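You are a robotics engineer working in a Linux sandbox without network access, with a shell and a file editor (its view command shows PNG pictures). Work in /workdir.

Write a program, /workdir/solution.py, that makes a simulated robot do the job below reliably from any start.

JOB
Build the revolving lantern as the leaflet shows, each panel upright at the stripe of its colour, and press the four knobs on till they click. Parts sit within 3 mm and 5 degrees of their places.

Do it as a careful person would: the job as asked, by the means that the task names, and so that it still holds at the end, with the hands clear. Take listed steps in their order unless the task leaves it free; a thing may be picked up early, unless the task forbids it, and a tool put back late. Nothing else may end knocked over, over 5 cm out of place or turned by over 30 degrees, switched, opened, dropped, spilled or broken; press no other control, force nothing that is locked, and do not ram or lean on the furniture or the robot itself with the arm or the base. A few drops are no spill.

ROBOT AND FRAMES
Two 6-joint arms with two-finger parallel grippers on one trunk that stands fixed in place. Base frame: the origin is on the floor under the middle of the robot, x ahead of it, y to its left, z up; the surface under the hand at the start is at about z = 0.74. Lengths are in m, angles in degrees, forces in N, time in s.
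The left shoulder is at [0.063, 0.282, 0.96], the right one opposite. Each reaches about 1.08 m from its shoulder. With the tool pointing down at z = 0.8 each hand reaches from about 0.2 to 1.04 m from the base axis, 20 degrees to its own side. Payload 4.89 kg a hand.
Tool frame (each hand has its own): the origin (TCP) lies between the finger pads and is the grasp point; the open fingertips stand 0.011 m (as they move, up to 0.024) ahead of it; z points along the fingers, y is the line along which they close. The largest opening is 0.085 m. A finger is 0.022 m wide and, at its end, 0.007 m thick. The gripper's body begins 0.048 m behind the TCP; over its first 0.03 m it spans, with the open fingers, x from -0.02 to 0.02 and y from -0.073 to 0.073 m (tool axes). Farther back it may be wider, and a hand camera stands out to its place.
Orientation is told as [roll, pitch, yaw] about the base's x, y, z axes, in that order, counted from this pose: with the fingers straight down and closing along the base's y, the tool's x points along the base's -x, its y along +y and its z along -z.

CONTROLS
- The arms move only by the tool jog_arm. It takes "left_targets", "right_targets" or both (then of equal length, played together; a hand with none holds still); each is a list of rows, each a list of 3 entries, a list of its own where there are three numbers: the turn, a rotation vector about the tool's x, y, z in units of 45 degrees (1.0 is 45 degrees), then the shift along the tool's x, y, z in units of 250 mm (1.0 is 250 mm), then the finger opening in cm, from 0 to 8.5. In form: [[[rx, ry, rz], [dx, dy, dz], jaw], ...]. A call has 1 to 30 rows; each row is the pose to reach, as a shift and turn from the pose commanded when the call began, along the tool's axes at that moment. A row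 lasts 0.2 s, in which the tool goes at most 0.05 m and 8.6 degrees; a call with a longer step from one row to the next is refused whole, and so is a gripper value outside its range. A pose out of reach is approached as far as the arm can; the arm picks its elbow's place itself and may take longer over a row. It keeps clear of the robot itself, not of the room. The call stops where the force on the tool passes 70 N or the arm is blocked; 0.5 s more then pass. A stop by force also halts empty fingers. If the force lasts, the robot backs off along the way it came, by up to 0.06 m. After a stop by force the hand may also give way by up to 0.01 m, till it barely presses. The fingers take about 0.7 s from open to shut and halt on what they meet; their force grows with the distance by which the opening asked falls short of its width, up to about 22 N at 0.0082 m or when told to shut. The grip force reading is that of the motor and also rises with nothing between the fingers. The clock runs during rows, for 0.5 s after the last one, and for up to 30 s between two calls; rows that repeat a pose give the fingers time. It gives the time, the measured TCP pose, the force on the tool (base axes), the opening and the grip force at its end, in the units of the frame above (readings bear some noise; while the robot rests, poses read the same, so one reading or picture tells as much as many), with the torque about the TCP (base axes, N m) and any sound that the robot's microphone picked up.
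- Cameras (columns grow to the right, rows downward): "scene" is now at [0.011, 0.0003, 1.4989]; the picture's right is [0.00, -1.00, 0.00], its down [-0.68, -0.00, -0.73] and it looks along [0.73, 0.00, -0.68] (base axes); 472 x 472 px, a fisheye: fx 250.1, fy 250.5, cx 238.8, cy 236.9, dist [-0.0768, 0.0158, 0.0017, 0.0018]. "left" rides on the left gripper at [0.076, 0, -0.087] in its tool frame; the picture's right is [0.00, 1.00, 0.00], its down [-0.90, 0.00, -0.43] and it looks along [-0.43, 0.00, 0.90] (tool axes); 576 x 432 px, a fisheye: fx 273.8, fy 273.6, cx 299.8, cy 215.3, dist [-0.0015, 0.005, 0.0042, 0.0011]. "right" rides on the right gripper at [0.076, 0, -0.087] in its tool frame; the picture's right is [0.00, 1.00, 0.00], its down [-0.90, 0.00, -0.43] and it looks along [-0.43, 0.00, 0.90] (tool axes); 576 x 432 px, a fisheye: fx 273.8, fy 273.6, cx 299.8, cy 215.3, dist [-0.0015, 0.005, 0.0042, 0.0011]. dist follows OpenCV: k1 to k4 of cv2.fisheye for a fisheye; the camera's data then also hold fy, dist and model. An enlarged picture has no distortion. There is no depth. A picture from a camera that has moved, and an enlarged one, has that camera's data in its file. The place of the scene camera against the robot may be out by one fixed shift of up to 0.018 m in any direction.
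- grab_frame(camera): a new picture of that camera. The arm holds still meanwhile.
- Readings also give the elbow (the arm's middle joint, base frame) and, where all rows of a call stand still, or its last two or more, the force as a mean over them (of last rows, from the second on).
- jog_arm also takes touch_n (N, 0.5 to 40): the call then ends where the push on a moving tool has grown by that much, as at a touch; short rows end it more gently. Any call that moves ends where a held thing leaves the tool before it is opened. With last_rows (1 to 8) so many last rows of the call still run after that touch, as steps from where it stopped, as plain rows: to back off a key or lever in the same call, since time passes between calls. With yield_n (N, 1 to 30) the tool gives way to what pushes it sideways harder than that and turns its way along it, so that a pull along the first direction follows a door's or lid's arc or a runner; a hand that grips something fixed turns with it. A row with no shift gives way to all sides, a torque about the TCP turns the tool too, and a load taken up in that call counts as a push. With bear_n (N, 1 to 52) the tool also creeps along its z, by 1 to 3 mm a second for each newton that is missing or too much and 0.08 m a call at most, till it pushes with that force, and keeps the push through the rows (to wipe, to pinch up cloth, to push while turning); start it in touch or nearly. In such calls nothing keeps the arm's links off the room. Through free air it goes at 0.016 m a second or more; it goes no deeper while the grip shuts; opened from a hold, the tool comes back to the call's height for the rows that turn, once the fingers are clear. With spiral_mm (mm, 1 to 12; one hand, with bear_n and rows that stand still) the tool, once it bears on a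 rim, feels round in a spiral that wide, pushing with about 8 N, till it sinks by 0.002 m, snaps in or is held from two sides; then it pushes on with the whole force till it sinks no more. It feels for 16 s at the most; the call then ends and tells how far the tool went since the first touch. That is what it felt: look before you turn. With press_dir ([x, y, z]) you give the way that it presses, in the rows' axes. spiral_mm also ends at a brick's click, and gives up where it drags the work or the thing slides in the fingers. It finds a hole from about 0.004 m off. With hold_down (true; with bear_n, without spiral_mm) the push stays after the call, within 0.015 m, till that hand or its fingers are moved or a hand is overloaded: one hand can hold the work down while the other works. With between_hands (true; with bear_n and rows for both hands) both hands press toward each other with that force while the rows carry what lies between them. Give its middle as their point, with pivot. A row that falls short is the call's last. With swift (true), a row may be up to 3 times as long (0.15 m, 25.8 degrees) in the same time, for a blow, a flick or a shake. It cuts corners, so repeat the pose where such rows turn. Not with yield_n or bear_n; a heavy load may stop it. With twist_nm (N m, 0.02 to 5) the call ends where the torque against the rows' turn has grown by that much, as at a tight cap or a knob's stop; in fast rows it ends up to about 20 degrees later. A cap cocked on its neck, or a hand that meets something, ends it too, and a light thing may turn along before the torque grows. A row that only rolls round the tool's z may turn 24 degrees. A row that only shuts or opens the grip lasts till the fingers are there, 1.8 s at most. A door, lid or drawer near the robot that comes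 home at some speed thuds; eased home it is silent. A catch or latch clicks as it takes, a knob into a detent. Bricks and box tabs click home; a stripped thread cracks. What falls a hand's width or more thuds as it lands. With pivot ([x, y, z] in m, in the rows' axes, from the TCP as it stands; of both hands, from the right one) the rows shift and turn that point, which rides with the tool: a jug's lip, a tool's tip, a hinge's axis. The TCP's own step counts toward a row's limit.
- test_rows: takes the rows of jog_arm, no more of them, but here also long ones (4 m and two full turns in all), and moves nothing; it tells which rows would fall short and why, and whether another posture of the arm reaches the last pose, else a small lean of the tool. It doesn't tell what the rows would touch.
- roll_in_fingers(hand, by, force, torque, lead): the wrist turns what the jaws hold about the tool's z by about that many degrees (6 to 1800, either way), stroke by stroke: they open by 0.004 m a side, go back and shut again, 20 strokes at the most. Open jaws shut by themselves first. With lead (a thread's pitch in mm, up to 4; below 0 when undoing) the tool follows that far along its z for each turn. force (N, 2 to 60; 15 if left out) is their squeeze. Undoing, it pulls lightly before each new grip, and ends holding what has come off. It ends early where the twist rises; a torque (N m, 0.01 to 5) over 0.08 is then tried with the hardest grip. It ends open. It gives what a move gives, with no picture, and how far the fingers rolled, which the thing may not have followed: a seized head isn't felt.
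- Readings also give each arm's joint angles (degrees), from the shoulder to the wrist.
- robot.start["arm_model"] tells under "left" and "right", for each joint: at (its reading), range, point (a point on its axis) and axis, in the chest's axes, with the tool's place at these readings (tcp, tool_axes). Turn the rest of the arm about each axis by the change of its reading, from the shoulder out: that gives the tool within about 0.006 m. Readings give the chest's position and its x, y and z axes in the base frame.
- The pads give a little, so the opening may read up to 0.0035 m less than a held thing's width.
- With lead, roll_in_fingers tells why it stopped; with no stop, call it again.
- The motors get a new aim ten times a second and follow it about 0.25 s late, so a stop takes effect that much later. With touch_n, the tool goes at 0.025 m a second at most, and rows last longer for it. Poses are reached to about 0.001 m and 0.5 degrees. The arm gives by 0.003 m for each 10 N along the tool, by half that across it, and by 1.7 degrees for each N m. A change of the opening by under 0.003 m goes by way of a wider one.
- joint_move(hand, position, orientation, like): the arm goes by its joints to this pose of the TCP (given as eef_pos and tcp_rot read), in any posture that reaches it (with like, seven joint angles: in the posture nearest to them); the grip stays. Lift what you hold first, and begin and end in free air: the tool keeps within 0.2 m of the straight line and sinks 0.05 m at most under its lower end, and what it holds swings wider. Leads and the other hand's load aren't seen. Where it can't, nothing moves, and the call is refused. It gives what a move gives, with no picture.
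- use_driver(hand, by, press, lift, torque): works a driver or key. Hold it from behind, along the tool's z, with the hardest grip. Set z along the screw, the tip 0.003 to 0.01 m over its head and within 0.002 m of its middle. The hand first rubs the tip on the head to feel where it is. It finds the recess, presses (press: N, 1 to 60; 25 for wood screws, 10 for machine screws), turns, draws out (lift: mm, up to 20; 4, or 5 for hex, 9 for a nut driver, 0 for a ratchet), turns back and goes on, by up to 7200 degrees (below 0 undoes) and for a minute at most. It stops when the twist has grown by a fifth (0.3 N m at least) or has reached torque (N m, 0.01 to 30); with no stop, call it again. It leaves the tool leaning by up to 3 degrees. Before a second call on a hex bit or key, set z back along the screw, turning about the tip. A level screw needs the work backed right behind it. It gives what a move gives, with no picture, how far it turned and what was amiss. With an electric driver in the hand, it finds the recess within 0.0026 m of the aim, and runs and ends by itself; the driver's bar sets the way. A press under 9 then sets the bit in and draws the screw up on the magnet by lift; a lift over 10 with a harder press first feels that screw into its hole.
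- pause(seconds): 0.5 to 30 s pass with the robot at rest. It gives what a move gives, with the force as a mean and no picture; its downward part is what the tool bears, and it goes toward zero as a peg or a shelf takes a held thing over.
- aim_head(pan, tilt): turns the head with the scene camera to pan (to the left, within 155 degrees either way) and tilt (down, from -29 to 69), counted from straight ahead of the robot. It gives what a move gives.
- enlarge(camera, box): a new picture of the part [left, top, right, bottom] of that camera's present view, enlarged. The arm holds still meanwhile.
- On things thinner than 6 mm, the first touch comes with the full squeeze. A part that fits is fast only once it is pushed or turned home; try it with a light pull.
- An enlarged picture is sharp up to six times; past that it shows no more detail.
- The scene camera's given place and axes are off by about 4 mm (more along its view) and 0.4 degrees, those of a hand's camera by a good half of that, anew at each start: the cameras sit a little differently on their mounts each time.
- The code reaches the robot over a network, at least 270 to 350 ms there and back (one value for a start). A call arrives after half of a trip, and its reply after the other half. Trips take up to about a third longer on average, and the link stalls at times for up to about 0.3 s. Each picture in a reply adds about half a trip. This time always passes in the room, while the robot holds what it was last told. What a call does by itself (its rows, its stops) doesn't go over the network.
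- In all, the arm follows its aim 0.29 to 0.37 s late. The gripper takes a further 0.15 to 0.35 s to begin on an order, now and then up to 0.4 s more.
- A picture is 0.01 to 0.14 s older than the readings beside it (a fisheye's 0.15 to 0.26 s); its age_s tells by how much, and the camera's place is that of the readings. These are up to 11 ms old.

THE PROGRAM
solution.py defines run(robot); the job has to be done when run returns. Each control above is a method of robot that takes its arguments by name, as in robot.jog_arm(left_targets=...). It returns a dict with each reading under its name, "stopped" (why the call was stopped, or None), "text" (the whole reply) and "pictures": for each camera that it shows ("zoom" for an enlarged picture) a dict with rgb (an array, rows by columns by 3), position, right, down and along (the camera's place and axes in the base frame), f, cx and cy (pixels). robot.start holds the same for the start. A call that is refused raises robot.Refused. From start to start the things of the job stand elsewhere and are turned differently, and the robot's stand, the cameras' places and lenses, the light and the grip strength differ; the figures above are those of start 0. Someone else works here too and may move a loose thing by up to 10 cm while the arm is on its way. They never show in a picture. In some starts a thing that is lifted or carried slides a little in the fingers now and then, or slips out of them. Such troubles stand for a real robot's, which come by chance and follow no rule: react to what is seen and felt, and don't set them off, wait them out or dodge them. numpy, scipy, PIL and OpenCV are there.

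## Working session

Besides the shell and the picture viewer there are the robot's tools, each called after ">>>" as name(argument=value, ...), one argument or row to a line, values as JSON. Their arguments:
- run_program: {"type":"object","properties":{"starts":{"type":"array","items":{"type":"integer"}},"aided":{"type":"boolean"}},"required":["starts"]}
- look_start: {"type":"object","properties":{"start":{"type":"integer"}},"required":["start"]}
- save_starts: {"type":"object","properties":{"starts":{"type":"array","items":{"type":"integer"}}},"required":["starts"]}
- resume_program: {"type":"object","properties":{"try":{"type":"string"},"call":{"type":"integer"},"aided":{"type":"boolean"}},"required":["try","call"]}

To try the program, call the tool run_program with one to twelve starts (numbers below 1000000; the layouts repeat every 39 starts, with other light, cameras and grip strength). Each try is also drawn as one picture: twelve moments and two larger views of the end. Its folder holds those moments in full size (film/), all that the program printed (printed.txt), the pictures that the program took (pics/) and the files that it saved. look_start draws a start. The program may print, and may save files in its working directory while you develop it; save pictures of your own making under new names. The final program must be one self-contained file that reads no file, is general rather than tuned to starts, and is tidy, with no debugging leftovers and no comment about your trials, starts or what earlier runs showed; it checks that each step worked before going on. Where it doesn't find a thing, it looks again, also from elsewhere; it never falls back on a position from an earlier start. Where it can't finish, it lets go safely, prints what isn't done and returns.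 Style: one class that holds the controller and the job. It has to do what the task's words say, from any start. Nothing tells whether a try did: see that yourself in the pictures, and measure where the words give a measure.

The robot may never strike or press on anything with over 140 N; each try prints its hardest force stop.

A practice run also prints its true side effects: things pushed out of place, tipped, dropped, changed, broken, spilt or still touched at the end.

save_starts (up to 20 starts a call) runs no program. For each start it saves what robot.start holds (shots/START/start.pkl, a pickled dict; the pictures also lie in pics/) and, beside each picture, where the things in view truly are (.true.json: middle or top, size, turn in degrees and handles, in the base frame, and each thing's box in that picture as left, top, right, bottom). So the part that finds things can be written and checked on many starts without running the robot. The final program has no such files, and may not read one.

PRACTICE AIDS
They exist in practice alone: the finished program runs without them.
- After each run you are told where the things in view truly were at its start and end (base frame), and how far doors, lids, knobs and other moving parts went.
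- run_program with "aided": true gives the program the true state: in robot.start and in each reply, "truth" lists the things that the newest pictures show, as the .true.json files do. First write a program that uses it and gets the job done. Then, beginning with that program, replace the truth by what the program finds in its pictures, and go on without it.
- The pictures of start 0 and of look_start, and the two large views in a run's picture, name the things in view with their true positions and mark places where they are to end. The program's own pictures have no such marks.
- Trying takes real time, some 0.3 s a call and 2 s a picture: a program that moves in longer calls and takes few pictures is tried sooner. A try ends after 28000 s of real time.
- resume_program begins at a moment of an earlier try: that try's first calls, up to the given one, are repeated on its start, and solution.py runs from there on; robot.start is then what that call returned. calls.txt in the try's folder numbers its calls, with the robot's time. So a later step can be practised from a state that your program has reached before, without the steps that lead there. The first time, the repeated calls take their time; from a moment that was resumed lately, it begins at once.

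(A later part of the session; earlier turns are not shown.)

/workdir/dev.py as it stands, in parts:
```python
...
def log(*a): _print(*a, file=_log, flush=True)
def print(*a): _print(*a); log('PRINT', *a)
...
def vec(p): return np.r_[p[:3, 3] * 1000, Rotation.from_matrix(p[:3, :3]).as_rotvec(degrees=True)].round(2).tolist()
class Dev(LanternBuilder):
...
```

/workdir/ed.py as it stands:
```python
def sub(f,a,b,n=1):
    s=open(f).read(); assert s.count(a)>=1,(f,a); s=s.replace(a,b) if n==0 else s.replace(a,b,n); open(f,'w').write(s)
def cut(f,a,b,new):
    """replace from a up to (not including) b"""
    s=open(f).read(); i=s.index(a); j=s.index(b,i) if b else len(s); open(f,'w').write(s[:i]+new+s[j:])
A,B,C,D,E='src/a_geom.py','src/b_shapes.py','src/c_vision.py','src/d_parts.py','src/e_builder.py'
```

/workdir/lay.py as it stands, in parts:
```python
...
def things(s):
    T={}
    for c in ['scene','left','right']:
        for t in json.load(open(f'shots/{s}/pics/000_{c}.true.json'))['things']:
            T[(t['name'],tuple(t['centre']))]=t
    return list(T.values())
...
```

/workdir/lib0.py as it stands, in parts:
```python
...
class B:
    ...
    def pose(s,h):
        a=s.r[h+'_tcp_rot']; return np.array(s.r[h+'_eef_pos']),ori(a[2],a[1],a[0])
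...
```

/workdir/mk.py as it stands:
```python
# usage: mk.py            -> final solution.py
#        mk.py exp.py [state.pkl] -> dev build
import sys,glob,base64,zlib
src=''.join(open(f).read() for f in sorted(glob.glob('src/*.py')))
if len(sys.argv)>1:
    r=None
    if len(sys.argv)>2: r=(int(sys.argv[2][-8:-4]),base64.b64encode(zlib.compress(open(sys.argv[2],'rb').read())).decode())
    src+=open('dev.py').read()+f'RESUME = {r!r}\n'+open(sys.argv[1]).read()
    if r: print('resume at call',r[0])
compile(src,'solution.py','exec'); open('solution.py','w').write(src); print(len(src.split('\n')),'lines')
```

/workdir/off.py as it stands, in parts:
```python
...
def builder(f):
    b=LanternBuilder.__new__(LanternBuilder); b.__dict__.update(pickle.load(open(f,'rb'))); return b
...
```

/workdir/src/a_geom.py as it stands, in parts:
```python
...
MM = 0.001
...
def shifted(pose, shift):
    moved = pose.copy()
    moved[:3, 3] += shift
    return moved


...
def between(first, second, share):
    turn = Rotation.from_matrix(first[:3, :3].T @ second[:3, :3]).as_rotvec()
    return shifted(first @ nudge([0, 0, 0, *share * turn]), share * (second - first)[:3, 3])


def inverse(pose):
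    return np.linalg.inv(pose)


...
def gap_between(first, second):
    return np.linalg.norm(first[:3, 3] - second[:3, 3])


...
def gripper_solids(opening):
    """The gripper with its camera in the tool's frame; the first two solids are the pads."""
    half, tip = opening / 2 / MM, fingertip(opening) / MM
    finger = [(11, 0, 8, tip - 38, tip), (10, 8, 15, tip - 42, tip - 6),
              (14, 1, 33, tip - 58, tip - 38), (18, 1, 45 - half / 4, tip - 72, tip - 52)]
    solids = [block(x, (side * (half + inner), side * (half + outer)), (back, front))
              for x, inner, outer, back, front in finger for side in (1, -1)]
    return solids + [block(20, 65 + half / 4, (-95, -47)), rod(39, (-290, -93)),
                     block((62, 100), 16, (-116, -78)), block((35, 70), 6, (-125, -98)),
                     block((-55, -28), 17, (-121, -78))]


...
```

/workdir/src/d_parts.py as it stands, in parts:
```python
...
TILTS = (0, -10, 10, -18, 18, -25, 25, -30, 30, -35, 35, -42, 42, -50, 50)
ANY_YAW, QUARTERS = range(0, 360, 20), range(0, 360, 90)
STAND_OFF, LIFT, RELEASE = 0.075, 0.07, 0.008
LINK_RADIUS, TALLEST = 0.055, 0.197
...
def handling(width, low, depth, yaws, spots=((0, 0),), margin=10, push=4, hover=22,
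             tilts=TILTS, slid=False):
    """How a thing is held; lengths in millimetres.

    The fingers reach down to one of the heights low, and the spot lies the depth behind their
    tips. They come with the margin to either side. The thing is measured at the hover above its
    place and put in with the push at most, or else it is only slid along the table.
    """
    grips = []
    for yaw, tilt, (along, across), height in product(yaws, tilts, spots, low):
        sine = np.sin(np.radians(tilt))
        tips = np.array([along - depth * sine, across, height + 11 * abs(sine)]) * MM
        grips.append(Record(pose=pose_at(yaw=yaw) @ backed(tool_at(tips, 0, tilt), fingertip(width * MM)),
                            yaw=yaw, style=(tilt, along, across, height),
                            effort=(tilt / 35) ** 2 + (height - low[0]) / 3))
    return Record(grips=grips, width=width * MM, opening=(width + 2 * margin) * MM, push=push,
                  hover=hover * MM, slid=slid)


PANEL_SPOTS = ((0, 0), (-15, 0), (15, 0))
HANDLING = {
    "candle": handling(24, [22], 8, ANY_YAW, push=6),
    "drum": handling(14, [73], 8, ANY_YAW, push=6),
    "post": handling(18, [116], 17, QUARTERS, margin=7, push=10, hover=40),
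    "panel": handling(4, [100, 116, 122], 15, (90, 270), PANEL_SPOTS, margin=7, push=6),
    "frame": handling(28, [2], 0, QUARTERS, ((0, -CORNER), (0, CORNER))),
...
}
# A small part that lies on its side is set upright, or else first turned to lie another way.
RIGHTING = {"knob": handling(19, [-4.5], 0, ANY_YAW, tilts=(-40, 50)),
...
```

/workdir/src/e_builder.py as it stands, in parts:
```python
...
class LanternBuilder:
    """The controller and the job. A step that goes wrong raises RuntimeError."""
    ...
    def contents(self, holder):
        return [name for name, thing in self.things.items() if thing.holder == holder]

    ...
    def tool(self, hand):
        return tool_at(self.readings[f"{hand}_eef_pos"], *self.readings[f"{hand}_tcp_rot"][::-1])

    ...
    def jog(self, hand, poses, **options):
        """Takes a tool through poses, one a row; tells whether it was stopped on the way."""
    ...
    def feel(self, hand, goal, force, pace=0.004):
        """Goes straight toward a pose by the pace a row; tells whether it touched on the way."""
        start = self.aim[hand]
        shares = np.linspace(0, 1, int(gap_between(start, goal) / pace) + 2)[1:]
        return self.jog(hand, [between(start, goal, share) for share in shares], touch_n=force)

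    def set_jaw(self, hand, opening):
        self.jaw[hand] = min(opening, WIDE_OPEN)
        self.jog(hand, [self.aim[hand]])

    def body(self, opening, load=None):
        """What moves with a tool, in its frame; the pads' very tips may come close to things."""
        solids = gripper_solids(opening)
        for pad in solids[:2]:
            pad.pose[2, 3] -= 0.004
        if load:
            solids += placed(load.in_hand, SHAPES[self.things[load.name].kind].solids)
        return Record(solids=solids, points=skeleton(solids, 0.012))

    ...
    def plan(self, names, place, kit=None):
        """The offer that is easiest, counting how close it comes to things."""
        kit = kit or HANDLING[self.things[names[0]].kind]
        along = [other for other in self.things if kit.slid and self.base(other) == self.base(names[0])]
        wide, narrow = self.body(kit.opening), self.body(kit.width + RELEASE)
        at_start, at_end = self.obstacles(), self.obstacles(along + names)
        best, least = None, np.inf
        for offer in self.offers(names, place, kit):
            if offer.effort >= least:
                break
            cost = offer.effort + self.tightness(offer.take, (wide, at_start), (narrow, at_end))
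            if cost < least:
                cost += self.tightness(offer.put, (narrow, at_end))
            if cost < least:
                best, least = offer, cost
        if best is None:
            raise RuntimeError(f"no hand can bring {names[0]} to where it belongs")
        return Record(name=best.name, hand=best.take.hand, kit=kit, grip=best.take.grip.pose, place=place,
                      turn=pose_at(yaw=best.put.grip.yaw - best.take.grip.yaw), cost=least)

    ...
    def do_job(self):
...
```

View /workdir/v.png

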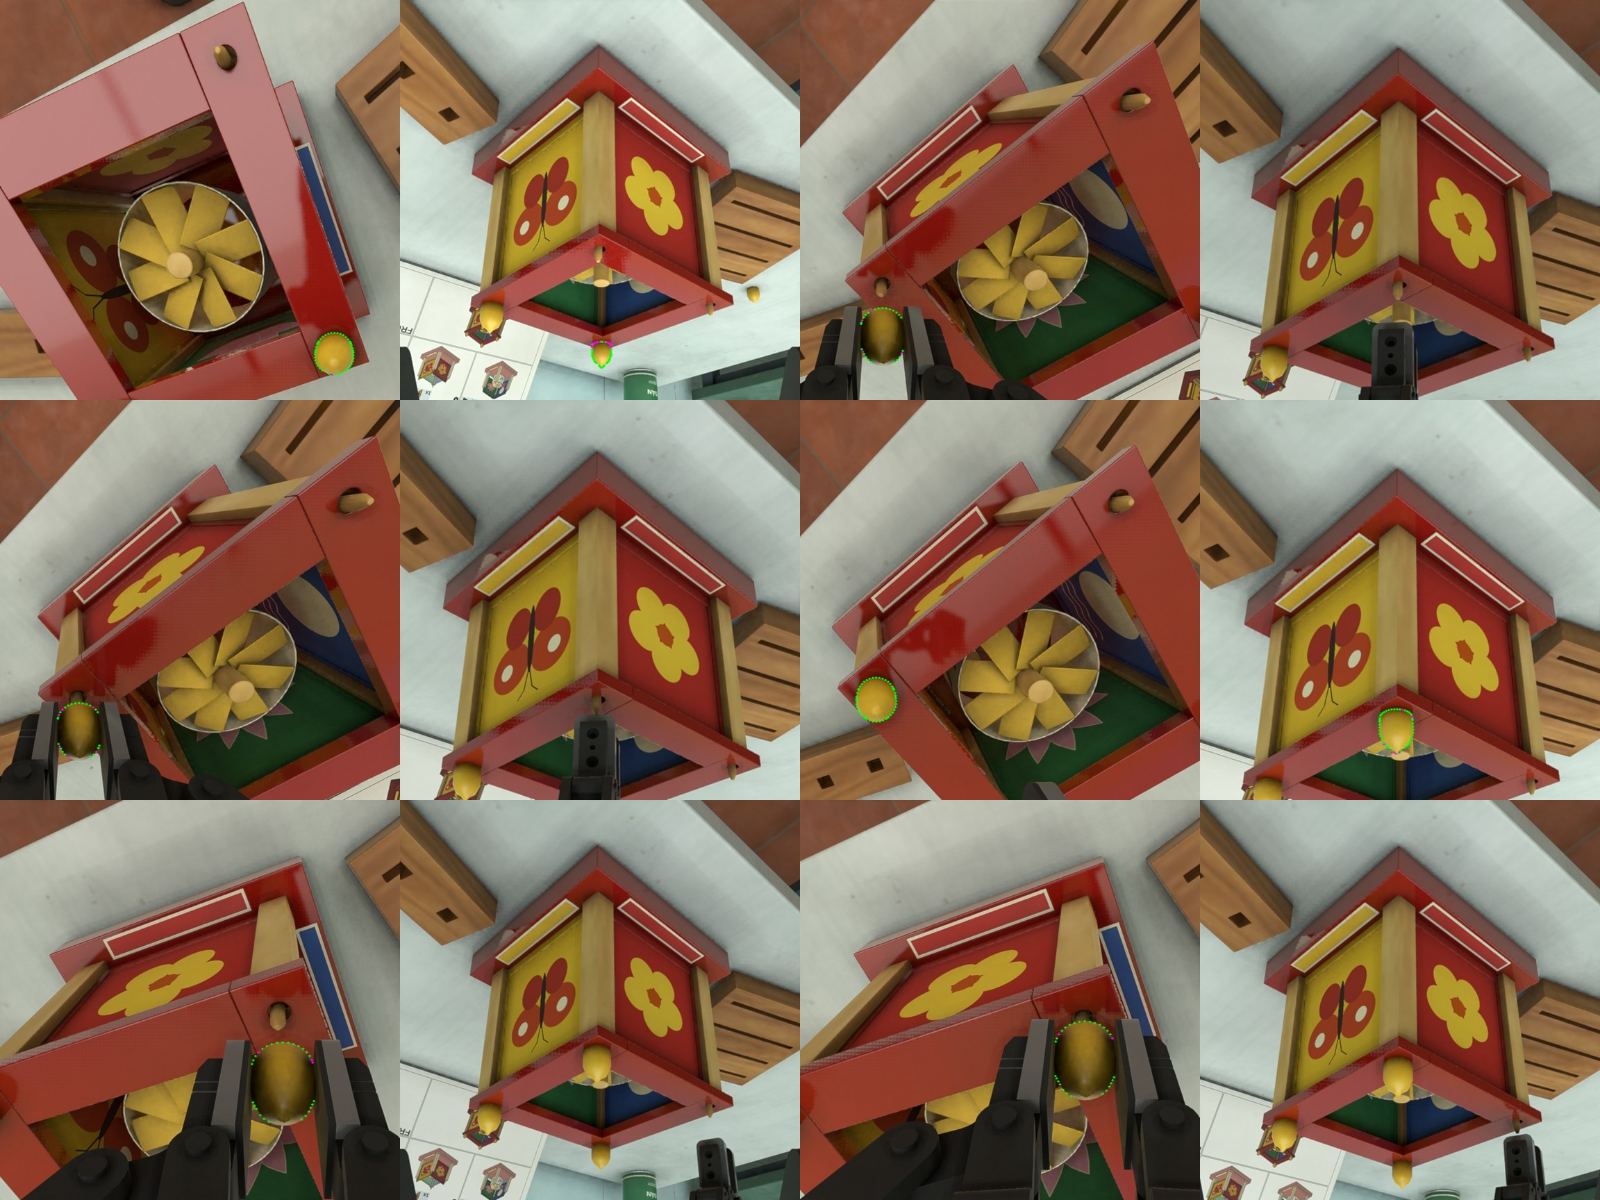

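```bash
cd /workdir && python - <<'E'
from ed import *
sub(D,"[100, 116, 122]","[100, 116]")
sub(D,'''# A small part that lies''','''# A panel that leans close to another is pinched by its very edge.
PINCHING = handling(4, [116, 124], 15, (90, 270), PANEL_SPOTS, margin=2.5, push=6, tilts=TILTS[:7])
# A small part that lies''')
sub(E,'''        if best is None:
            raise RuntimeError(f"no hand''','''        if best is None and kit is HANDLING["panel"]:
            return self.plan(names, place, PINCHING)
        if best is None:
            raise RuntimeError(f"no hand''')
sub(E,'''the pads' very tips may come close to things."""
        solids = gripper_solids(opening)
        for pad in solids[:2]:
            pad.pose[2, 3] -= 0.004''','''the fingers' very ends may come close to things."""
        solids = gripper_solids(opening)
        for end in solids[:4]:
            end.pose[2, 3] -= 0.004''')
sub(A,"the first two solids are the pads","the first four solids are the fingers' ends")
E
python - <<'E'
from off import *
b=builder(glob.glob('runs/028_start0/end_*')[0]); t=b.things['panel 0']
print([(n,vec(inverse(b.things['rack'].pose)@b.things[n].pose)) for n in b.contents('rack')])
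for shift in (0,.001,.002,.003):
  b.things['panel 1'].pose=shifted(b.things['panel 1'].pose,.001*X*(shift>0))
  try: p=b.plan(['panel 0'],t.home); print(shift,p.grip[:3,3],p.cost)
  except RuntimeError as e: print(e)
E
```

```text
[('panel 0', [-63.79, -0.34, 7.94, 0.02, 6.2, -0.12]), ('panel 1', [-20.0, 0.4, 8.02, -0.04, -6.7, -0.12]), ('panel 2', [21.47, 0.68, 7.94, -0.05, -3.94, -0.14]), ('panel 3', [63.68, 1.01, 8.04, 0.01, -6.69, -0.41])]
no hand can bring panel 0 to where it belongs
no hand can bring panel 0 to where it belongs
no hand can bring panel 0 to where it belongs
0.003 [-0.     -0.015   0.1482] 10.710980065218806
```

```bash
cd /workdir && python - <<'E'
from ed import *
sub(D,'''    return Record(grips=grips, width=width * MM, opening=(width + 2 * margin) * MM, push=push,
                  hover=hover * MM, slid=slid)''','''    return Record(grips=grips, width=width * MM, opening=(width + 2 * margin) * MM, push=push,
                  release=(width + 2 * min(margin, 4)) * MM, hover=hover * MM, slid=slid)''')
sub(D,"STAND_OFF, LIFT, RELEASE = 0.075, 0.07, 0.008","STAND_OFF, LIFT = 0.075, 0.07")
sub(E,"kit.width + RELEASE","kit.release",0)
E
grep -n RELEASE src/*; grep -n "kit.release" src/*
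cat > xg.py <<'E'
# whole job; the first lift of each listed part is dropped on purpose
def experiment(b):
    rng=np.random.default_rng(int(b.tool('left')[0,3]*1e6)+SEED)
    todo=list(DROPS); feel=LanternBuilder.feel
    def short(s,hand,goal,force,pace=.004):
        load=s.load[hand]
        if force==15 and load and getattr(load.place,'title',None) in todo:
            todo.remove(load.place.title)
            feel(s,hand,between(s.aim[hand],goal,min(1,rng.uniform(.03,.07)/gap_between(s.aim[hand],goal))),force,pace)
            log('PRINT DROPPING',load.name); s.jaw[hand]=load.kit.width+.004; LanternBuilder.jog(s,hand,[s.aim[hand]]*3)
            s.set_jaw(hand,0); log('PRINT still held')
        return feel(s,hand,goal,force,pace)
    Dev.feel=short
    b.do_job()
E
(echo "SEED=0; DROPS=['blue panel','green panel','yellow panel','red panel','yellow-green knob','green-blue knob','red-yellow knob','blue-red knob','candle','blue-red post']"; cat xg.py) > xg_.py; python mk.py xg_.py
```

```text
src/e_builder.py:455:        wide, narrow = self.body(kit.opening), self.body(kit.release)
src/e_builder.py:597:        self.let_go(load.hand, load.kit.release)
1833 lines
```

>>> run_program(
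  starts=[5,14,16,18],
)

```text
start 5: the program ran to its end; ended at 2549 s after 888 calls; force stops 0; side effects: none; picture: runs/030_start5/film.png
truly, at the start (base frame, m): stub candle middle [0.901, -0.436, 0.759], turned 57.0 degrees; picture drum middle [1.039, 0.358, 0.784], turned -104.0 degrees; grooved post middle [0.749, -0.194, 0.836], turned -70.0 degrees; grooved post middle [0.766, -0.243, 0.836], turned -70.0 degrees; grooved post middle [0.784, -0.292, 0.836], turned -70.0 degrees; grooved post middle [0.802, -0.341, 0.836], turned -70.0 degrees; red blossom panel middle [0.801, 0.189, 0.813], turned -101.0 degrees; yellow butterfly panel middle [0.719, 0.205, 0.813], turned -101.0 degrees; green lotus panel middle [0.842, 0.18, 0.813], turned -101.0 degrees; blue moon panel middle [0.76, 0.197, 0.813], turned -101.0 degrees; top frame middle [1.018, -0.305, 0.744], turned -173.0 degrees; corner knob middle [0.651, 0.369, 0.752], turned 154.0 degrees; corner knob middle [0.712, 0.384, 0.752], turned -135.0 degrees; corner knob middle [0.753, 0.329, 0.752], turned 19.0 degrees; corner knob middle [0.825, 0.315, 0.752], turned 68.0 degrees; panel block middle [0.784, 0.192, 0.753], turned -101.0 degrees
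truly, at the end (base frame, m): stub candle middle [0.821, -0.044, 0.769], turned 52.0 degrees; picture drum middle [0.821, -0.021, 0.846], turned -147.0 degrees; grooved post middle [0.888, 0.043, 0.835], turned 179.0 degrees; grooved post middle [0.758, 0.045, 0.835], turned -91.0 degrees; grooved post middle [0.756, -0.085, 0.835], turned -1.0 degrees; grooved post middle [0.886, -0.088, 0.835], turned 89.0 degrees; red blossom panel middle [0.756, -0.02, 0.835], turned 89.0 degrees; yellow butterfly panel middle [0.82, -0.087, 0.835], turned 178.0 degrees; green lotus panel middle [0.886, -0.021, 0.835], turned 89.0 degrees; blue moon panel middle [0.822, 0.044, 0.835], turned 179.0 degrees; top frame middle [0.823, -0.022, 0.906], turned -91.0 degrees; corner knob middle [0.651, 0.369, 0.752], turned 154.0 degrees; corner knob middle [0.712, 0.384, 0.752], turned -135.0 degrees; corner knob middle [0.753, 0.329, 0.752], turned 19.0 degrees; corner knob middle [0.859, 0.33, 0.749], turned 79.0 degrees
Setback: candle slipped out of the fingers.
Setback: candle is not where it was.
Setback: post 2 slipped out of the fingers.
Setback: panel 1 slipped out of the fingers.
Setback: panel 3 slipped out of the fingers.
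Setback: panel 0 slipped out of the fingers.
Setback: panel 2 slipped out of the fingers.
Setback: knob 2 slipped out of the fingers.
Setback: no hand can bring knob 2 to where it belongs.
Setback: no hand can bring knob 2 to where it belongs.
Setback: no hand can bring knob 2 to where it belongs.
Setback: no hand can bring knob 2 to where it belongs.
Giving up: the step 'mount' failed again and again.
Not built in: yellow-green knob, green-blue knob, red-yellow knob, blue-red knob.

start 14: the program ran to its end; ended at 2947 s after 1014 calls; force stops 0; side effects: none; picture: runs/030_start14/film.png
truly, at the start (base frame, m): stub candle middle [0.779, -0.483, 0.759], turned -18.0 degrees; picture drum middle [0.754, 0.479, 0.784], turned -48.0 degrees; grooved post middle [0.697, -0.215, 0.836], turned -107.0 degrees; grooved post middle [0.682, -0.265, 0.836], turned -107.0 degrees; grooved post middle [0.667, -0.315, 0.836], turned -107.0 degrees; grooved post middle [0.652, -0.364, 0.836], turned -107.0 degrees; red blossom panel middle [0.876, 0.153, 0.813], turned -75.0 degrees; yellow butterfly panel middle [0.795, 0.132, 0.813], turned -75.0 degrees; green lotus panel middle [0.917, 0.164, 0.813], turned -75.0 degrees; blue moon panel middle [0.836, 0.142, 0.813], turned -75.0 degrees; top frame middle [0.925, -0.299, 0.744], turned 12.0 degrees; corner knob middle [0.704, 0.119, 0.752], turned 164.0 degrees; corner knob middle [0.701, 0.312, 0.752], turned 151.0 degrees; corner knob middle [0.628, 0.171, 0.752], turned 30.0 degrees; corner knob middle [0.877, 0.319, 0.752], turned 21.0 degrees; post block middle [0.675, -0.29, 0.755], turned -107.0 degrees
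truly, at the end (base frame, m): stub candle middle [0.822, -0.091, 0.769], turned -54.0 degrees; picture drum middle [0.822, -0.068, 0.846], turned -87.0 degrees; grooved post middle [0.885, -0.001, 0.835], turned -178.0 degrees; grooved post middle [0.889, -0.131, 0.835], turned 92.0 degrees; grooved post middle [0.755, -0.006, 0.835], turned -88.0 degrees; grooved post middle [0.759, -0.135, 0.835], turned 2.0 degrees; red blossom panel middle [0.756, -0.07, 0.835], turned -88.0 degrees; yellow butterfly panel middle [0.824, -0.133, 0.835], turned 1.0 degrees; green lotus panel middle [0.886, -0.066, 0.835], turned -88.0 degrees; blue moon panel middle [0.819, -0.004, 0.835], turned 2.0 degrees; top frame middle [0.823, -0.068, 0.906], turned 2.0 degrees; corner knob middle [0.889, -0.131, 0.923], turned 130.0 degrees; corner knob middle [0.885, -0.001, 0.923], turned 132.0 degrees; corner knob middle [0.755, -0.006, 0.923], turned 41.0 degrees; corner knob middle [0.759, -0.135, 0.923], turned -27.0 degrees
Setback: candle slipped out of the fingers.
Setback: post 1 slipped out of the fingers.
Setback: panel 1 slipped out of the fingers.
Setback: panel 3 slipped out of the fingers.
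Setback: panel 0 slipped out of the fingers.
Setback: panel 2 slipped out of the fingers.
Setback: knob 1 slipped out of the fingers.
Setback: knob 3 slipped out of the fingers.
Setback: knob 3 slipped out of the fingers.
Setback: knob 2 slipped out of the fingers.
The lantern is built.

start 16: the program ran to its end; ended at 2468 s after 888 calls; force stops 0; side effects: none; picture: runs/030_start16/film.png
truly, at the start (base frame, m): stub candle middle [0.717, -0.106, 0.759], turned -13.0 degrees; picture drum middle [1.006, 0.258, 0.784], turned -142.0 degrees; grooved post middle [0.844, -0.209, 0.836], turned -98.0 degrees; grooved post middle [0.836, -0.26, 0.836], turned -98.0 degrees; grooved post middle [0.828, -0.312, 0.836], turned -98.0 degrees; grooved post middle [0.821, -0.363, 0.836], turned -98.0 degrees; red blossom panel middle [0.832, 0.192, 0.813], turned -77.0 degrees; yellow butterfly panel middle [0.75, 0.173, 0.813], turned -77.0 degrees; green lotus panel middle [0.873, 0.202, 0.813], turned -77.0 degrees; blue moon panel middle [0.791, 0.183, 0.813], turned -77.0 degrees; top frame middle [1.009, -0.225, 0.744], turned -87.0 degrees; corner knob middle [0.752, 0.355, 0.752], turned -106.0 degrees; corner knob middle [0.924, 0.44, 0.752], turned 159.0 degrees; corner knob middle [0.834, 0.341, 0.752], turned -177.0 degrees; corner knob middle [0.978, 0.404, 0.752], turned -144.0 degrees; panel block middle [0.815, 0.188, 0.753], turned -77.0 degrees
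truly, at the end (base frame, m): stub candle middle [0.871, -0.048, 0.769], turned -93.0 degrees; picture drum middle [0.874, -0.025, 0.846], turned 176.0 degrees; grooved post middle [0.943, 0.035, 0.835], turned 176.0 degrees; grooved post middle [0.813, 0.044, 0.835], turned -93.0 degrees; grooved post middle [0.804, -0.086, 0.835], turned -4.0 degrees; grooved post middle [0.934, -0.095, 0.835], turned 86.0 degrees; red blossom panel middle [0.808, -0.021, 0.835], turned -94.0 degrees; yellow butterfly panel middle [0.868, -0.091, 0.835], turned -4.0 degrees; green lotus panel middle [0.938, -0.03, 0.835], turned -94.0 degrees; blue moon panel middle [0.877, 0.039, 0.835], turned -3.0 degrees; top frame middle [0.875, -0.025, 0.906], turned -94.0 degrees; corner knob middle [0.752, 0.355, 0.752], turned -106.0 degrees; corner knob middle [0.924, 0.44, 0.752], turned 159.0 degrees; corner knob middle [0.857, 0.297, 0.748], turned -38.0 degrees; corner knob middle [0.978, 0.404, 0.752], turned -144.0 degrees
Setback: candle slipped out of the fingers.
Setback: post 2 slipped out of the fingers.
Setback: panel 1 slipped out of the fingers.
Setback: panel 3 slipped out of the fingers.
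Setback: panel 0 slipped out of the fingers.
Setback: panel 2 slipped out of the fingers.
Setback: knob 3 slipped out of the fingers.
Setback: no hand can bring knob 3 to where it belongs.
Setback: no hand can bring knob 3 to where it belongs.
Setback: no hand can bring knob 3 to where it belongs.
Setback: no hand can bring knob 3 to where it belongs.
Giving up: the step 'mount' failed again and again.
Not built in: yellow-green knob, green-blue knob, red-yellow knob, blue-red knob.

start 18: the program ran to its end; ended at 2978 s after 1059 calls; force stops 0; side effects: none; picture: runs/030_start18/film.png
truly, at the start (base frame, m): stub candle middle [0.868, -0.484, 0.759], turned 153.0 degrees; picture drum middle [0.98, 0.424, 0.784], turned 37.0 degrees; grooved post middle [0.686, -0.171, 0.836], turned -79.0 degrees; grooved post middle [0.697, -0.222, 0.836], turned -79.0 degrees; grooved post middle [0.707, -0.273, 0.836], turned -79.0 degrees; grooved post middle [0.717, -0.324, 0.836], turned -79.0 degrees; red blossom panel middle [0.912, 0.24, 0.813], turned -84.0 degrees; yellow butterfly panel middle [0.829, 0.231, 0.813], turned -84.0 degrees; green lotus panel middle [0.954, 0.245, 0.813], turned -84.0 degrees; blue moon panel middle [0.87, 0.235, 0.813], turned -84.0 degrees; top frame middle [0.924, -0.295, 0.744], turned -30.0 degrees; corner knob middle [0.75, 0.283, 0.752], turned -9.0 degrees; corner knob middle [0.665, 0.312, 0.752], turned 58.0 degrees; corner knob middle [0.848, 0.358, 0.752], turned -59.0 degrees; corner knob middle [0.783, 0.367, 0.752], turned 17.0 degrees; post block middle [0.702, -0.248, 0.755], turned -79.0 degrees
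truly, at the end (base frame, m): stub candle middle [0.822, 0.008, 0.769], turned 39.0 degrees; picture drum middle [0.822, 0.031, 0.846], turned 20.0 degrees; grooved post middle [0.886, 0.097, 0.835], turned -179.0 degrees; grooved post middle [0.756, 0.094, 0.835], turned -88.0 degrees; grooved post middle [0.759, -0.035, 0.835], turned 1.0 degrees; grooved post middle [0.889, -0.033, 0.835], turned 91.0 degrees; red blossom panel middle [0.757, 0.03, 0.835], turned 91.0 degrees; yellow butterfly panel middle [0.823, -0.035, 0.835], turned 1.0 degrees; green lotus panel middle [0.887, 0.032, 0.835], turned -89.0 degrees; blue moon panel middle [0.82, 0.095, 0.835], turned -178.0 degrees; top frame middle [0.824, 0.031, 0.906], turned 1.0 degrees; corner knob middle [0.889, -0.033, 0.923], turned -41.0 degrees; corner knob middle [0.886, 0.098, 0.923], turned 38.0 degrees; corner knob middle [0.759, -0.035, 0.923], turned -76.0 degrees; corner knob middle [0.756, 0.094, 0.923], turned -4.0 degrees
Setback: candle slipped out of the fingers.
Setback: post 2 slipped out of the fingers.
Setback: panel 1 slipped out of the fingers.
Setback: panel 3 slipped out of the fingers.
Setback: panel 0 slipped out of the fingers.
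Setback: panel 2 slipped out of the fingers.
Setback: knob 1 slipped out of the fingers.
Setback: knob 3 slipped out of the fingers.
Setback: knob 2 slipped out of the fingers.
Setback: knob 0 slipped out of the fingers.
The lantern is built.
```

```bash
cd /workdir; python sm.py 030_start5 030_start14 030_start16 030_start18 | cut -c1-330
```

```text
#### 030_start5
 SV[]
rack@68:
floor@68: r-30 c2.71
candle@85: r10 c2.46 !!DROPPING candle !!candle slipped out of the fingers. SV[]
candle@124:
candle@124: [candle m0.13 4,-4,0,0,0,0] [candle m0.15 -14,8,12,-10,84,10] [candle m0.17 -17,-18,12,-19,104,12] [candle m0.11 -8,-18,12,-31,71,42] [candle m0.11 -1,-19,12,-75,66,75] [candle m0.11 8,-15,12,-93,52,91] [candle m0.18 13,-5,12,-106,33,109] [candle m0.18 25,9,12,-116,12,128] [candle m0.13 20,15,12,98,10,-133] [candle m
candle@154:
candle@154: [candle m0.23 -17,1,12,0,109,0] [candle m0.38 -13,-10,12,-22,68,30] [candle m0.34 -10,-10,12,-25,70,38] [candle m0.22 2,-25,12,-77,84,56] [candle m0.24 21,-18,12,-90,52,92] [candle m0.17 15,-1,12,-97,23,123] [candle m0.25 28,-2,12,-126,7,122] [candle m0.33 22,16,12,107,36,-105] [candle m0.27 18,21,12,100,45,-98] [can
drum@202: l-18 c2.61 [drum m0.96 1,3,0,0,0,0] [drum m0.81 -0,0,4,-0,0,0] T3 T4.5 V(0.6,1.1,0.0)
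green-blue p@237: r-10 c1.81 T3 V(-0.3,-0.2,0.4)
yellow-green@268: r0 c1.62 T2.5 T3 T4.5 T6.0 T7.5 T9.0 T3 V(-0.3,0.2,0.3)
blue-red pos@310: r0 c1.69 !!DROPPING post 2 !!post 2 slipped out of the fingers. SV[]
blue-red pos@339: r0 c1.69 T3 V(0.3,-0.1,0.2)
red-yellow p@370: r0 c1.57 T2.5 T3 V(0.0,0.1,0.3)
blue panel@401: l0 c3.18 !!DROPPING panel 1 !!panel 1 slipped out of the fingers. SV[]
blue panel@438: l0 c4.48 T3 V(0.2,0.1,0.0)
green panel@473: l-10 c4.42 !!DROPPING panel 3 !!panel 3 slipped out of the fingers. SV[]
green panel@509: l-10 c4.85 T3 V(0.2,0.1,0.0)
yellow panel@544: l-10 c1.91 !!DROPPING panel 0 !!panel 0 slipped out of the fingers. SV[]
yellow panel@575: l-10 c1.91 [panel 0 m0.90 3,0,-6,-0,-10,-0] [panel 0 m0.91 2,-0,-1,-0,-6,-0] T3 V(-0.0,-0.0,0.0)
red panel@609: l10 c1.96 !!DROPPING panel 2 !!panel 2 slipped out of the fingers. SV[]
red panel@646: l10 c1.96 T3 V(-0.1,0.3,0.0)
frame@681: r0 c2.24 [floor m0.53 -0,-0,0,0,0,-0] [frame m0.97 4,-0,1,0,0,-0] T3 V(1.0,-0.7,0.7)
yellow-green@714: l-10 c2.73 !!DROPPING knob 2 !!knob 2 slipped out of the fingers. SV[]
yellow-green@752:
knob 2@752: [knob 2 m0.45 1,1,0,0,0,0] [knob 2 m0.79 -8,2,9,7,95,-7] [knob 2 m0.45 -7,-3,10,-20,98,15] [knob 2 m0.54 -5,-4,9,-59,93,45] [knob 2 m0.48 1,-5,9,-87,78,65] [knob 2 m0.50 3,-4,9,-102,66,72] [knob 2 m0.53 6,-1,9,-121,21,114] [knob 2 m0.61 5,0,9,-125,11,118] [knob 2 m0.45 8,6,9,114,31,-106] [knob 2 m0.42 1,9,9,85,61,-81
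yellow-green@781:
knob 2@781: [knob 2 m0.43 2,1,0,0,-0,-0] [knob 2 m0.80 -7,2,9,6,96,-6] [knob 2 m0.47 -6,-3,9,-17,100,13] [knob 2 m0.53 -5,-4,9,-60,94,44] [knob 2 m0.45 -0,-6,9,-83,82,62] [knob 2 m0.49 3,-5,9,-101,66,72] [knob 2 m0.56 5,0,9,-128,15,114] [knob 2 m0.52 5,1,9,-130,8,116] [knob 2 m0.46 9,6,9,115,32,-105] [knob 2 m0.39 2,8,9,96,69,-7
yellow-green@816:
knob 2@816: [knob 2 m0.48 1,0,0,-0,-0,0] [knob 2 m0.78 -8,2,9,6,96,-6] [knob 2 m0.42 -9,-4,9,-24,92,22] [knob 2 m0.52 -6,-5,9,-57,95,43] [knob 2 m0.40 -2,-6,9,-64,71,66] [knob 2 m0.46 2,-5,9,-101,67,71] [knob 2 m0.54 5,-2,9,-120,21,115] [knob 2 m0.52 5,0,9,-130,7,118] [knob 2 m0.47 8,5,9,115,30,-107] [knob 2 m0.43 1,7,9,103,66,-
yellow-green@851:
knob 2@851: [knob 2 m0.46 1,1,0,0,0,-0] [knob 2 m0.79 -8,2,8,5,97,-6] [knob 2 m0.51 -8,-3,9,-16,100,11] [knob 2 m0.56 -6,-5,9,-59,95,44] [knob 2 m0.36 -2,-7,9,-65,66,71] [knob 2 m0.44 2,-5,9,-102,65,72] [knob 2 m0.54 5,-0,9,-128,14,116] [knob 2 m0.52 5,0,9,-132,6,116] [knob 2 m0.44 8,5,9,114,32,-106] [knob 2 m0.37 1,9,9,84,58,-8
floor@866: r-18 c0.84 !!Not built in: yellow-green knob, green-blue knob, red-yellow knob, blue-red knob.
#### 030_start14
 SV[]
rack@67:
floor@67: l-30 c2.73
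candle@85: r10 c2.42 !!DROPPING candle !!candle slipped out of the fingers. SV[]
candle@124:
candle@124: [candle m0.27 -19,-0,12,2,107,-2] [candle m0.37 -13,-8,12,-21,70,28] [candle m0.26 -7,-9,12,-54,81,51] [candle m0.21 0,-16,12,-82,79,63] [candle m0.27 13,-23,12,-100,56,85] [candle m0.22 21,-15,12,-121,39,94] [candle m0.23 27,1,12,127,4,-124] [candle m0.32 21,13,12,108,32,-110] [candle m0.23 11,12,12,101,41,-102] [ca
drum@172: l0 c1.68 [drum m0.92 -1,0,4,0,0,-0] T3 T4.5 V(-0.7,-0.5,0.0)
green-blue p@206: r0 c1.56 T3 V(-0.2,0.5,0.0)
yellow-green@237: r0 c1.68 T2.5 T3 V(-0.3,-0.2,0.0)
blue-red pos@266: r0 c1.63 !!DROPPING post 1 !!post 1 slipped out of the fingers. SV[]
blue-red pos@302: r0 c1.63 T2.5 T3 V(-0.2,-0.1,0.0)
red-yellow p@333: r0 c1.58 T3 V(0.2,-0.1,0.0)
blue panel@363: l0 c3.19 !!DROPPING panel 1 !!panel 1 slipped out of the fingers. SV[]
blue panel@394: l0 c4.37 T3 V(0.5,0.3,0.0)
green panel@428: l-10 c4.15 !!DROPPING panel 3 !!panel 3 slipped out of the fingers. SV[]
green panel@464: l-10 c3.31 T3 V(0.2,-0.1,0.0)
yellow panel@498: l-10 c2.18 !!DROPPING panel 0 !!panel 0 slipped out of the fingers. SV[]
yellow panel@534: l-10 c2.19 T3 V(-0.0,1.1,0.0)
red panel@569: l-10 c2.06 !!DROPPING panel 2 !!panel 2 slipped out of the fingers. SV[]
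red panel@599: l-10 c2.11 T3 V(0.3,-0.6,0.0)
frame@633: r0 c1.62 T3 V(-0.7,0.2,0.0)
yellow-green@665: r0 c2.18 !!DROPPING knob 1 !!knob 1 slipped out of the fingers. SV[]
yellow-green@703:
knob 1@703: [knob 1 m0.55 -7,-2,9,-8,93,8] [knob 1 m0.58 -8,-3,9,-16,92,14] [knob 1 m0.46 -6,-6,9,-47,98,32] [knob 1 m0.43 2,-7,9,-85,77,67] [knob 1 m0.44 3,-8,9,-90,65,76] [knob 1 m0.49 4,-2,9,-104,28,115] [knob 1 m0.51 7,1,8,129,7,-118] [knob 1 m0.47 7,3,9,129,33,-94] [knob 1 m0.45 3,5,9,106,56,-85] [knob 1 m0.56 -3,8,9,54,78,
green-blue k@752: l0 c2.28 !!DROPPING knob 3 !!knob 3 slipped out of the fingers. SV[]
green-blue k@790:
knob 3@790: [knob 3 m0.51 -9,-1,9,-0,87,0] [knob 3 m0.56 -6,-5,9,-26,91,25] [knob 3 m0.46 -5,-6,9,-38,89,34] [knob 3 m0.44 -1,-7,9,-76,81,60] [knob 3 m0.43 5,-7,9,-105,59,81] [knob 3 m0.54 6,-5,8,-109,36,104] [knob 3 m0.48 7,2,9,134,7,-111] [knob 3 m0.43 7,3,9,125,30,-100] [knob 3 m0.39 6,5,9,110,54,-86] [knob 3 m0.46 -1,8,9,74,
red-yellow k@835: l0 c2.3 !!DROPPING knob 3 !!knob 3 slipped out of the fingers. SV[]
red-yellow k@866:
knob 3@866: [knob 3 m0.45 -9,-1,9,-4,88,4] [knob 3 m0.60 -6,-6,10,-29,88,28] [knob 3 m0.50 -3,-7,9,-43,88,39] [knob 3 m0.41 0,-7,9,-80,80,63] [knob 3 m0.47 4,-7,9,-103,62,77] [knob 3 m0.44 6,-5,9,-112,37,100] [knob 3 m0.46 5,-1,10,-122,2,131] [knob 3 m0.48 7,2,9,118,27,-110] [knob 3 m0.42 6,4,9,110,54,-87] [knob 3 m0.49 -1,8,9,7
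blue-red kno@911: l0 c2.17 !!DROPPING knob 2 !!knob 2 slipped out of the fingers. SV[]
blue-red kno@948:
knob 2@948: [knob 2 m0.52 -8,-1,9,-7,89,8] [knob 2 m0.57 -7,-3,9,-16,89,16] [knob 2 m0.43 -5,-5,9,-43,99,30] [knob 2 m0.39 1,-6,9,-83,78,65] [knob 2 m0.52 4,-6,8,-93,54,88] [knob 2 m0.43 5,-1,10,-116,28,110] [knob 2 m0.53 8,2,8,127,10,-116] [knob 2 m0.40 8,4,9,129,35,-91] [knob 2 m0.39 4,6,9,108,57,-84] [knob 2 m0.47 -0,9,9,73,7
floor@993: r-18 c0.83 !!The lantern is built.
#### 030_start16
 SV[]
rack@68:
floor@68: r0 c0.49 [candle m0.81 3,-0,0,0,-4,0] T2.5 T3 r-30 c2.71 [floor m0.92 1,0,-0,0,0,-4]
candle@112: r10 c2.44 !!DROPPING candle !!candle slipped out of the fingers. SV[]
candle@151:
candle@151: [candle m0.22 -12,2,12,-0,85,0] [candle m0.24 -10,-4,13,-19,85,21] [candle m0.30 -9,-12,12,-33,65,48] [candle m0.18 -4,-12,12,-75,66,75] [candle m0.17 11,-23,12,-88,53,90] [candle m0.35 24,-11,12,-112,25,114] [candle m0.23 26,9,12,120,15,-120] [candle m0.22 26,9,12,117,19,-117] [candle m0.34 14,23,12,92,51,-92] [cand
drum@206: l-18 c2.08 T3 T4.5 V(-1.9,0.2,0.0)
green-blue p@241: r-10 c1.75 T3 V(-0.8,0.1,0.2)
yellow-green@272: r0 c1.67 T3 V(0.2,0.1,0.5)
blue-red pos@303: r0 c1.62 !!DROPPING post 2 !!post 2 slipped out of the fingers. SV[]
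blue-red pos@338: r0 c1.62 T3 V(-0.1,-0.1,0.3)
red-yellow p@369: r0 c1.56 T3 V(-0.2,-0.3,0.3)
blue panel@399: l0 c2.99 !!DROPPING panel 1 !!panel 1 slipped out of the fingers. SV[]
blue panel@430: l0 c4.32 T3 V(0.4,0.3,0.0)
green panel@464: l-10 c4.49 !!DROPPING panel 3 !!panel 3 slipped out of the fingers. SV[]
green panel@500: l-10 c5.75 T3 V(-0.9,-0.2,0.0)
yellow panel@534: l-10 c1.97 !!DROPPING panel 0 !!panel 0 slipped out of the fingers. SV[]
yellow panel@570: l-10 c1.97 T3 [panel 0 m1.00 -0,-0,-4,-0,-0,-0] V(0.1,-0.6,0.0)
red panel@605: l10 c2.1 !!DROPPING panel 2 !!panel 2 slipped out of the fingers. SV[]
red panel@635: l10 c2.1 T2.5 T2.5 T3 V(0.2,-0.7,0.0)
frame@682: r-18 c2.25 T3 V(0.5,0.4,0.6)
yellow-green@714: l-10 c2.78 !!DROPPING knob 3 !!knob 3 slipped out of the fingers. SV[]
yellow-green@752:
knob 3@752: [knob 3 m0.51 2,0,0,0,0,0] [knob 3 m0.51 -6,-0,9,1,89,-1] [knob 3 m0.51 -8,-5,10,-31,102,25] [knob 3 m0.48 -4,-6,9,-53,93,41] [knob 3 m0.48 -0,-7,10,-62,66,70] [knob 3 m0.40 5,-5,9,-94,55,87] [knob 3 m0.60 8,-2,9,-126,14,116] [knob 3 m0.76 9,1,10,137,4,-112] [knob 3 m0.64 7,1,10,122,14,-120] [knob 3 m0.35 7,6,9,93,59
yellow-green@787:
knob 3@787: [knob 3 m0.54 2,0,0,0,0,-0] [knob 3 m0.54 -5,0,9,2,87,-2] [knob 3 m0.54 -7,-4,9,-28,98,24] [knob 3 m0.46 -3,-6,9,-55,92,43] [knob 3 m0.45 0,-7,10,-61,66,70] [knob 3 m0.40 4,-4,10,-81,51,93] [knob 3 m0.64 8,0,11,135,-4,-119] [knob 3 m0.70 9,1,10,138,5,-110] [knob 3 m0.61 9,2,10,125,16,-117] [knob 3 m0.38 4,7,9,96,67,-
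yellow-green@816:
knob 3@816: [knob 3 m0.51 2,-0,0,-0,0,-0] [knob 3 m0.53 -6,-0,9,1,88,-2] [knob 3 m0.57 -7,-5,10,-29,97,24] [knob 3 m0.48 -4,-7,9,-55,92,44] [knob 3 m0.46 2,-8,10,-73,68,71] [knob 3 m0.37 5,-5,9,-91,57,86] [knob 3 m0.58 8,-3,9,-122,16,118] [knob 3 m0.79 8,0,10,134,5,-116] [knob 3 m0.65 6,0,10,120,14,-122] [knob 3 m0.45 3,6,9,94,6
yellow-green@851:
knob 3@851: [knob 3 m0.50 2,0,0,-0,-0,0] [knob 3 m0.50 -6,-0,9,-0,88,0] [knob 3 m0.51 -7,-4,10,-29,97,24] [knob 3 m0.45 -3,-6,10,-54,94,41] [knob 3 m0.47 -0,-7,10,-59,64,70] [knob 3 m0.39 5,-5,9,-88,57,85] [knob 3 m0.55 9,-3,9,-120,20,116] [knob 3 m0.75 8,1,11,134,4,-116] [knob 3 m0.58 9,3,9,122,18,-117] [knob 3 m0.34 2,10,9,84,
floor@866: l-18 c0.84 [floor m0.98 1,-5,-0,0,0,0] !!Not built in: yellow-green knob, green-blue knob, red-yellow knob, blue-red knob.
#### 030_start18
 SV[]
rack@68:
floor@68: l-30 c2.71
candle@85: r10 c2.43 !!DROPPING candle !!candle slipped out of the fingers. SV[]
candle@124:
candle@124: [candle m0.19 3,-8,0,0,0,0] [candle m0.22 -15,3,12,-3,92,3] [candle m0.30 -9,-11,12,-27,88,27] [candle m0.53 -2,-19,12,-40,83,40] [candle m0.65 3,-22,13,-51,77,52] [candle m0.18 13,-20,12,-109,51,90] [candle m0.18 18,-15,11,-130,27,101] [candle m0.25 21,4,13,-99,4,147] [candle m0.43 21,10,12,91,28,-121] [candle m0.60
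drum@212: l-10 c1.75 T3 V(-0.1,0.9,0.0)
green-blue p@247: l0 c2.23 T2.5 T3 T4.5 V(-0.3,0.2,0.7)
yellow-green@280: r-10 c1.82 T3 V(0.0,0.0,0.2)
blue-red pos@313: r0 c1.7 !!DROPPING post 2 !!post 2 slipped out of the fingers. SV[]
blue-red pos@348: r0 c1.7 T2.5 T3 T4.5 V(0.0,0.2,0.0)
red-yellow p@380: r0 c1.56 T3 V(-0.1,0.1,0.2)
blue panel@410: l0 c3.33 !!DROPPING panel 1 !!panel 1 slipped out of the fingers. SV[]
blue panel@441: l-10 c3.26 [panel 1 m0.92 6,0,-6,-0,-9,-0] T3 V(0.4,0.3,0.0)
green panel@476: l-10 c5.09 !!DROPPING panel 3 !!panel 3 slipped out of the fingers. SV[]
green panel@514: l-18 c3.25 T3 V(-0.0,0.2,0.0)
yellow panel@549: l-10 c1.88 !!DROPPING panel 0 !!panel 0 slipped out of the fingers. SV[]
yellow panel@585: l-10 c1.88 T3 [panel 0 m1.00 0,-0,-4,-0,0,-0] V(0.7,0.6,0.0)
red panel@619: l10 c2.02 !!DROPPING panel 2 !!panel 2 slipped out of the fingers. SV[]
red panel@649: l10 c2.02 [panel 2 m0.95 12,0,-9,-0,-10,0] T3 V(0.4,-0.3,0.0)
frame@684: r0 c1.62 T3 V(0.8,0.5,0.3)
yellow-green@717: l-10 c2.44 !!DROPPING knob 1 !!knob 1 slipped out of the fingers. SV[]
yellow-green@755:
knob 1@755: [knob 1 m0.45 -10,-1,9,-5,83,5] [knob 1 m0.54 -7,-3,9,-25,98,20] [knob 1 m0.45 -5,-6,9,-43,93,35] [knob 1 m0.39 -1,-7,9,-76,71,70] [knob 1 m0.52 4,-6,9,-98,49,94] [knob 1 m0.51 4,-5,9,-103,41,100] [knob 1 m0.52 6,2,9,127,9,-119] [knob 1 m0.58 6,3,9,112,24,-116] [knob 1 m0.37 3,7,9,100,53,-89] [knob 1 m0.46 -2,8,9,70,
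green-blue k@800: l0 c2.23 !!DROPPING knob 3 !!knob 3 slipped out of the fingers. SV[]
green-blue k@837:
knob 3@837: [knob 3 m0.52 -10,-1,10,-5,85,4] [knob 3 m0.53 -7,-3,9,-25,99,21] [knob 3 m0.43 -6,-6,9,-38,88,35] [knob 3 m0.39 -1,-7,9,-81,72,71] [knob 3 m0.54 5,-6,9,-100,47,95] [knob 3 m0.53 6,-5,9,-113,42,93] [knob 3 m0.52 6,3,9,126,12,-117] [knob 3 m0.57 6,3,9,113,25,-114] [knob 3 m0.42 5,9,10,90,48,-95] [knob 3 m0.46 -1,8,9,7
red-yellow k@882: l0 c2.26 !!DROPPING knob 2 !!knob 2 slipped out of the fingers. SV[]
red-yellow k@913:
knob 2@913: [knob 2 m0.47 -10,-1,10,-4,81,4] [knob 2 m0.50 -9,-6,10,-25,77,29] [knob 2 m0.43 -5,-6,9,-41,88,37] [knob 2 m0.41 -1,-6,9,-78,71,70] [knob 2 m0.51 5,-7,9,-101,52,90] [knob 2 m0.59 5,-5,9,-105,37,104] [knob 2 m0.46 5,2,10,129,7,-119] [knob 2 m0.52 6,4,9,115,31,-107] [knob 2 m0.45 6,6,9,110,46,-95] [knob 2 m0.48 -1,9,9
blue-red kno@958: l0 c2.24 !!DROPPING knob 0 !!knob 0 slipped out of the fingers. SV[]
blue-red kno@995:
knob 0@995: [knob 0 m0.42 -10,1,9,3,80,-3] [knob 0 m0.59 -6,-3,9,-28,97,25] [knob 0 m0.48 -5,-6,9,-44,89,37] [knob 0 m0.37 -1,-9,9,-72,83,56] [knob 0 m0.45 5,-6,9,-105,54,87] [knob 0 m0.54 5,-4,9,-103,37,106] [knob 0 m0.46 6,2,9,126,12,-116] [knob 0 m0.56 6,4,9,113,30,-109] [knob 0 m0.52 6,6,9,109,48,-94] [knob 0 m0.51 -2,8,9,66
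floor@1040: l-18 c0.84 !!The lantern is built.
```

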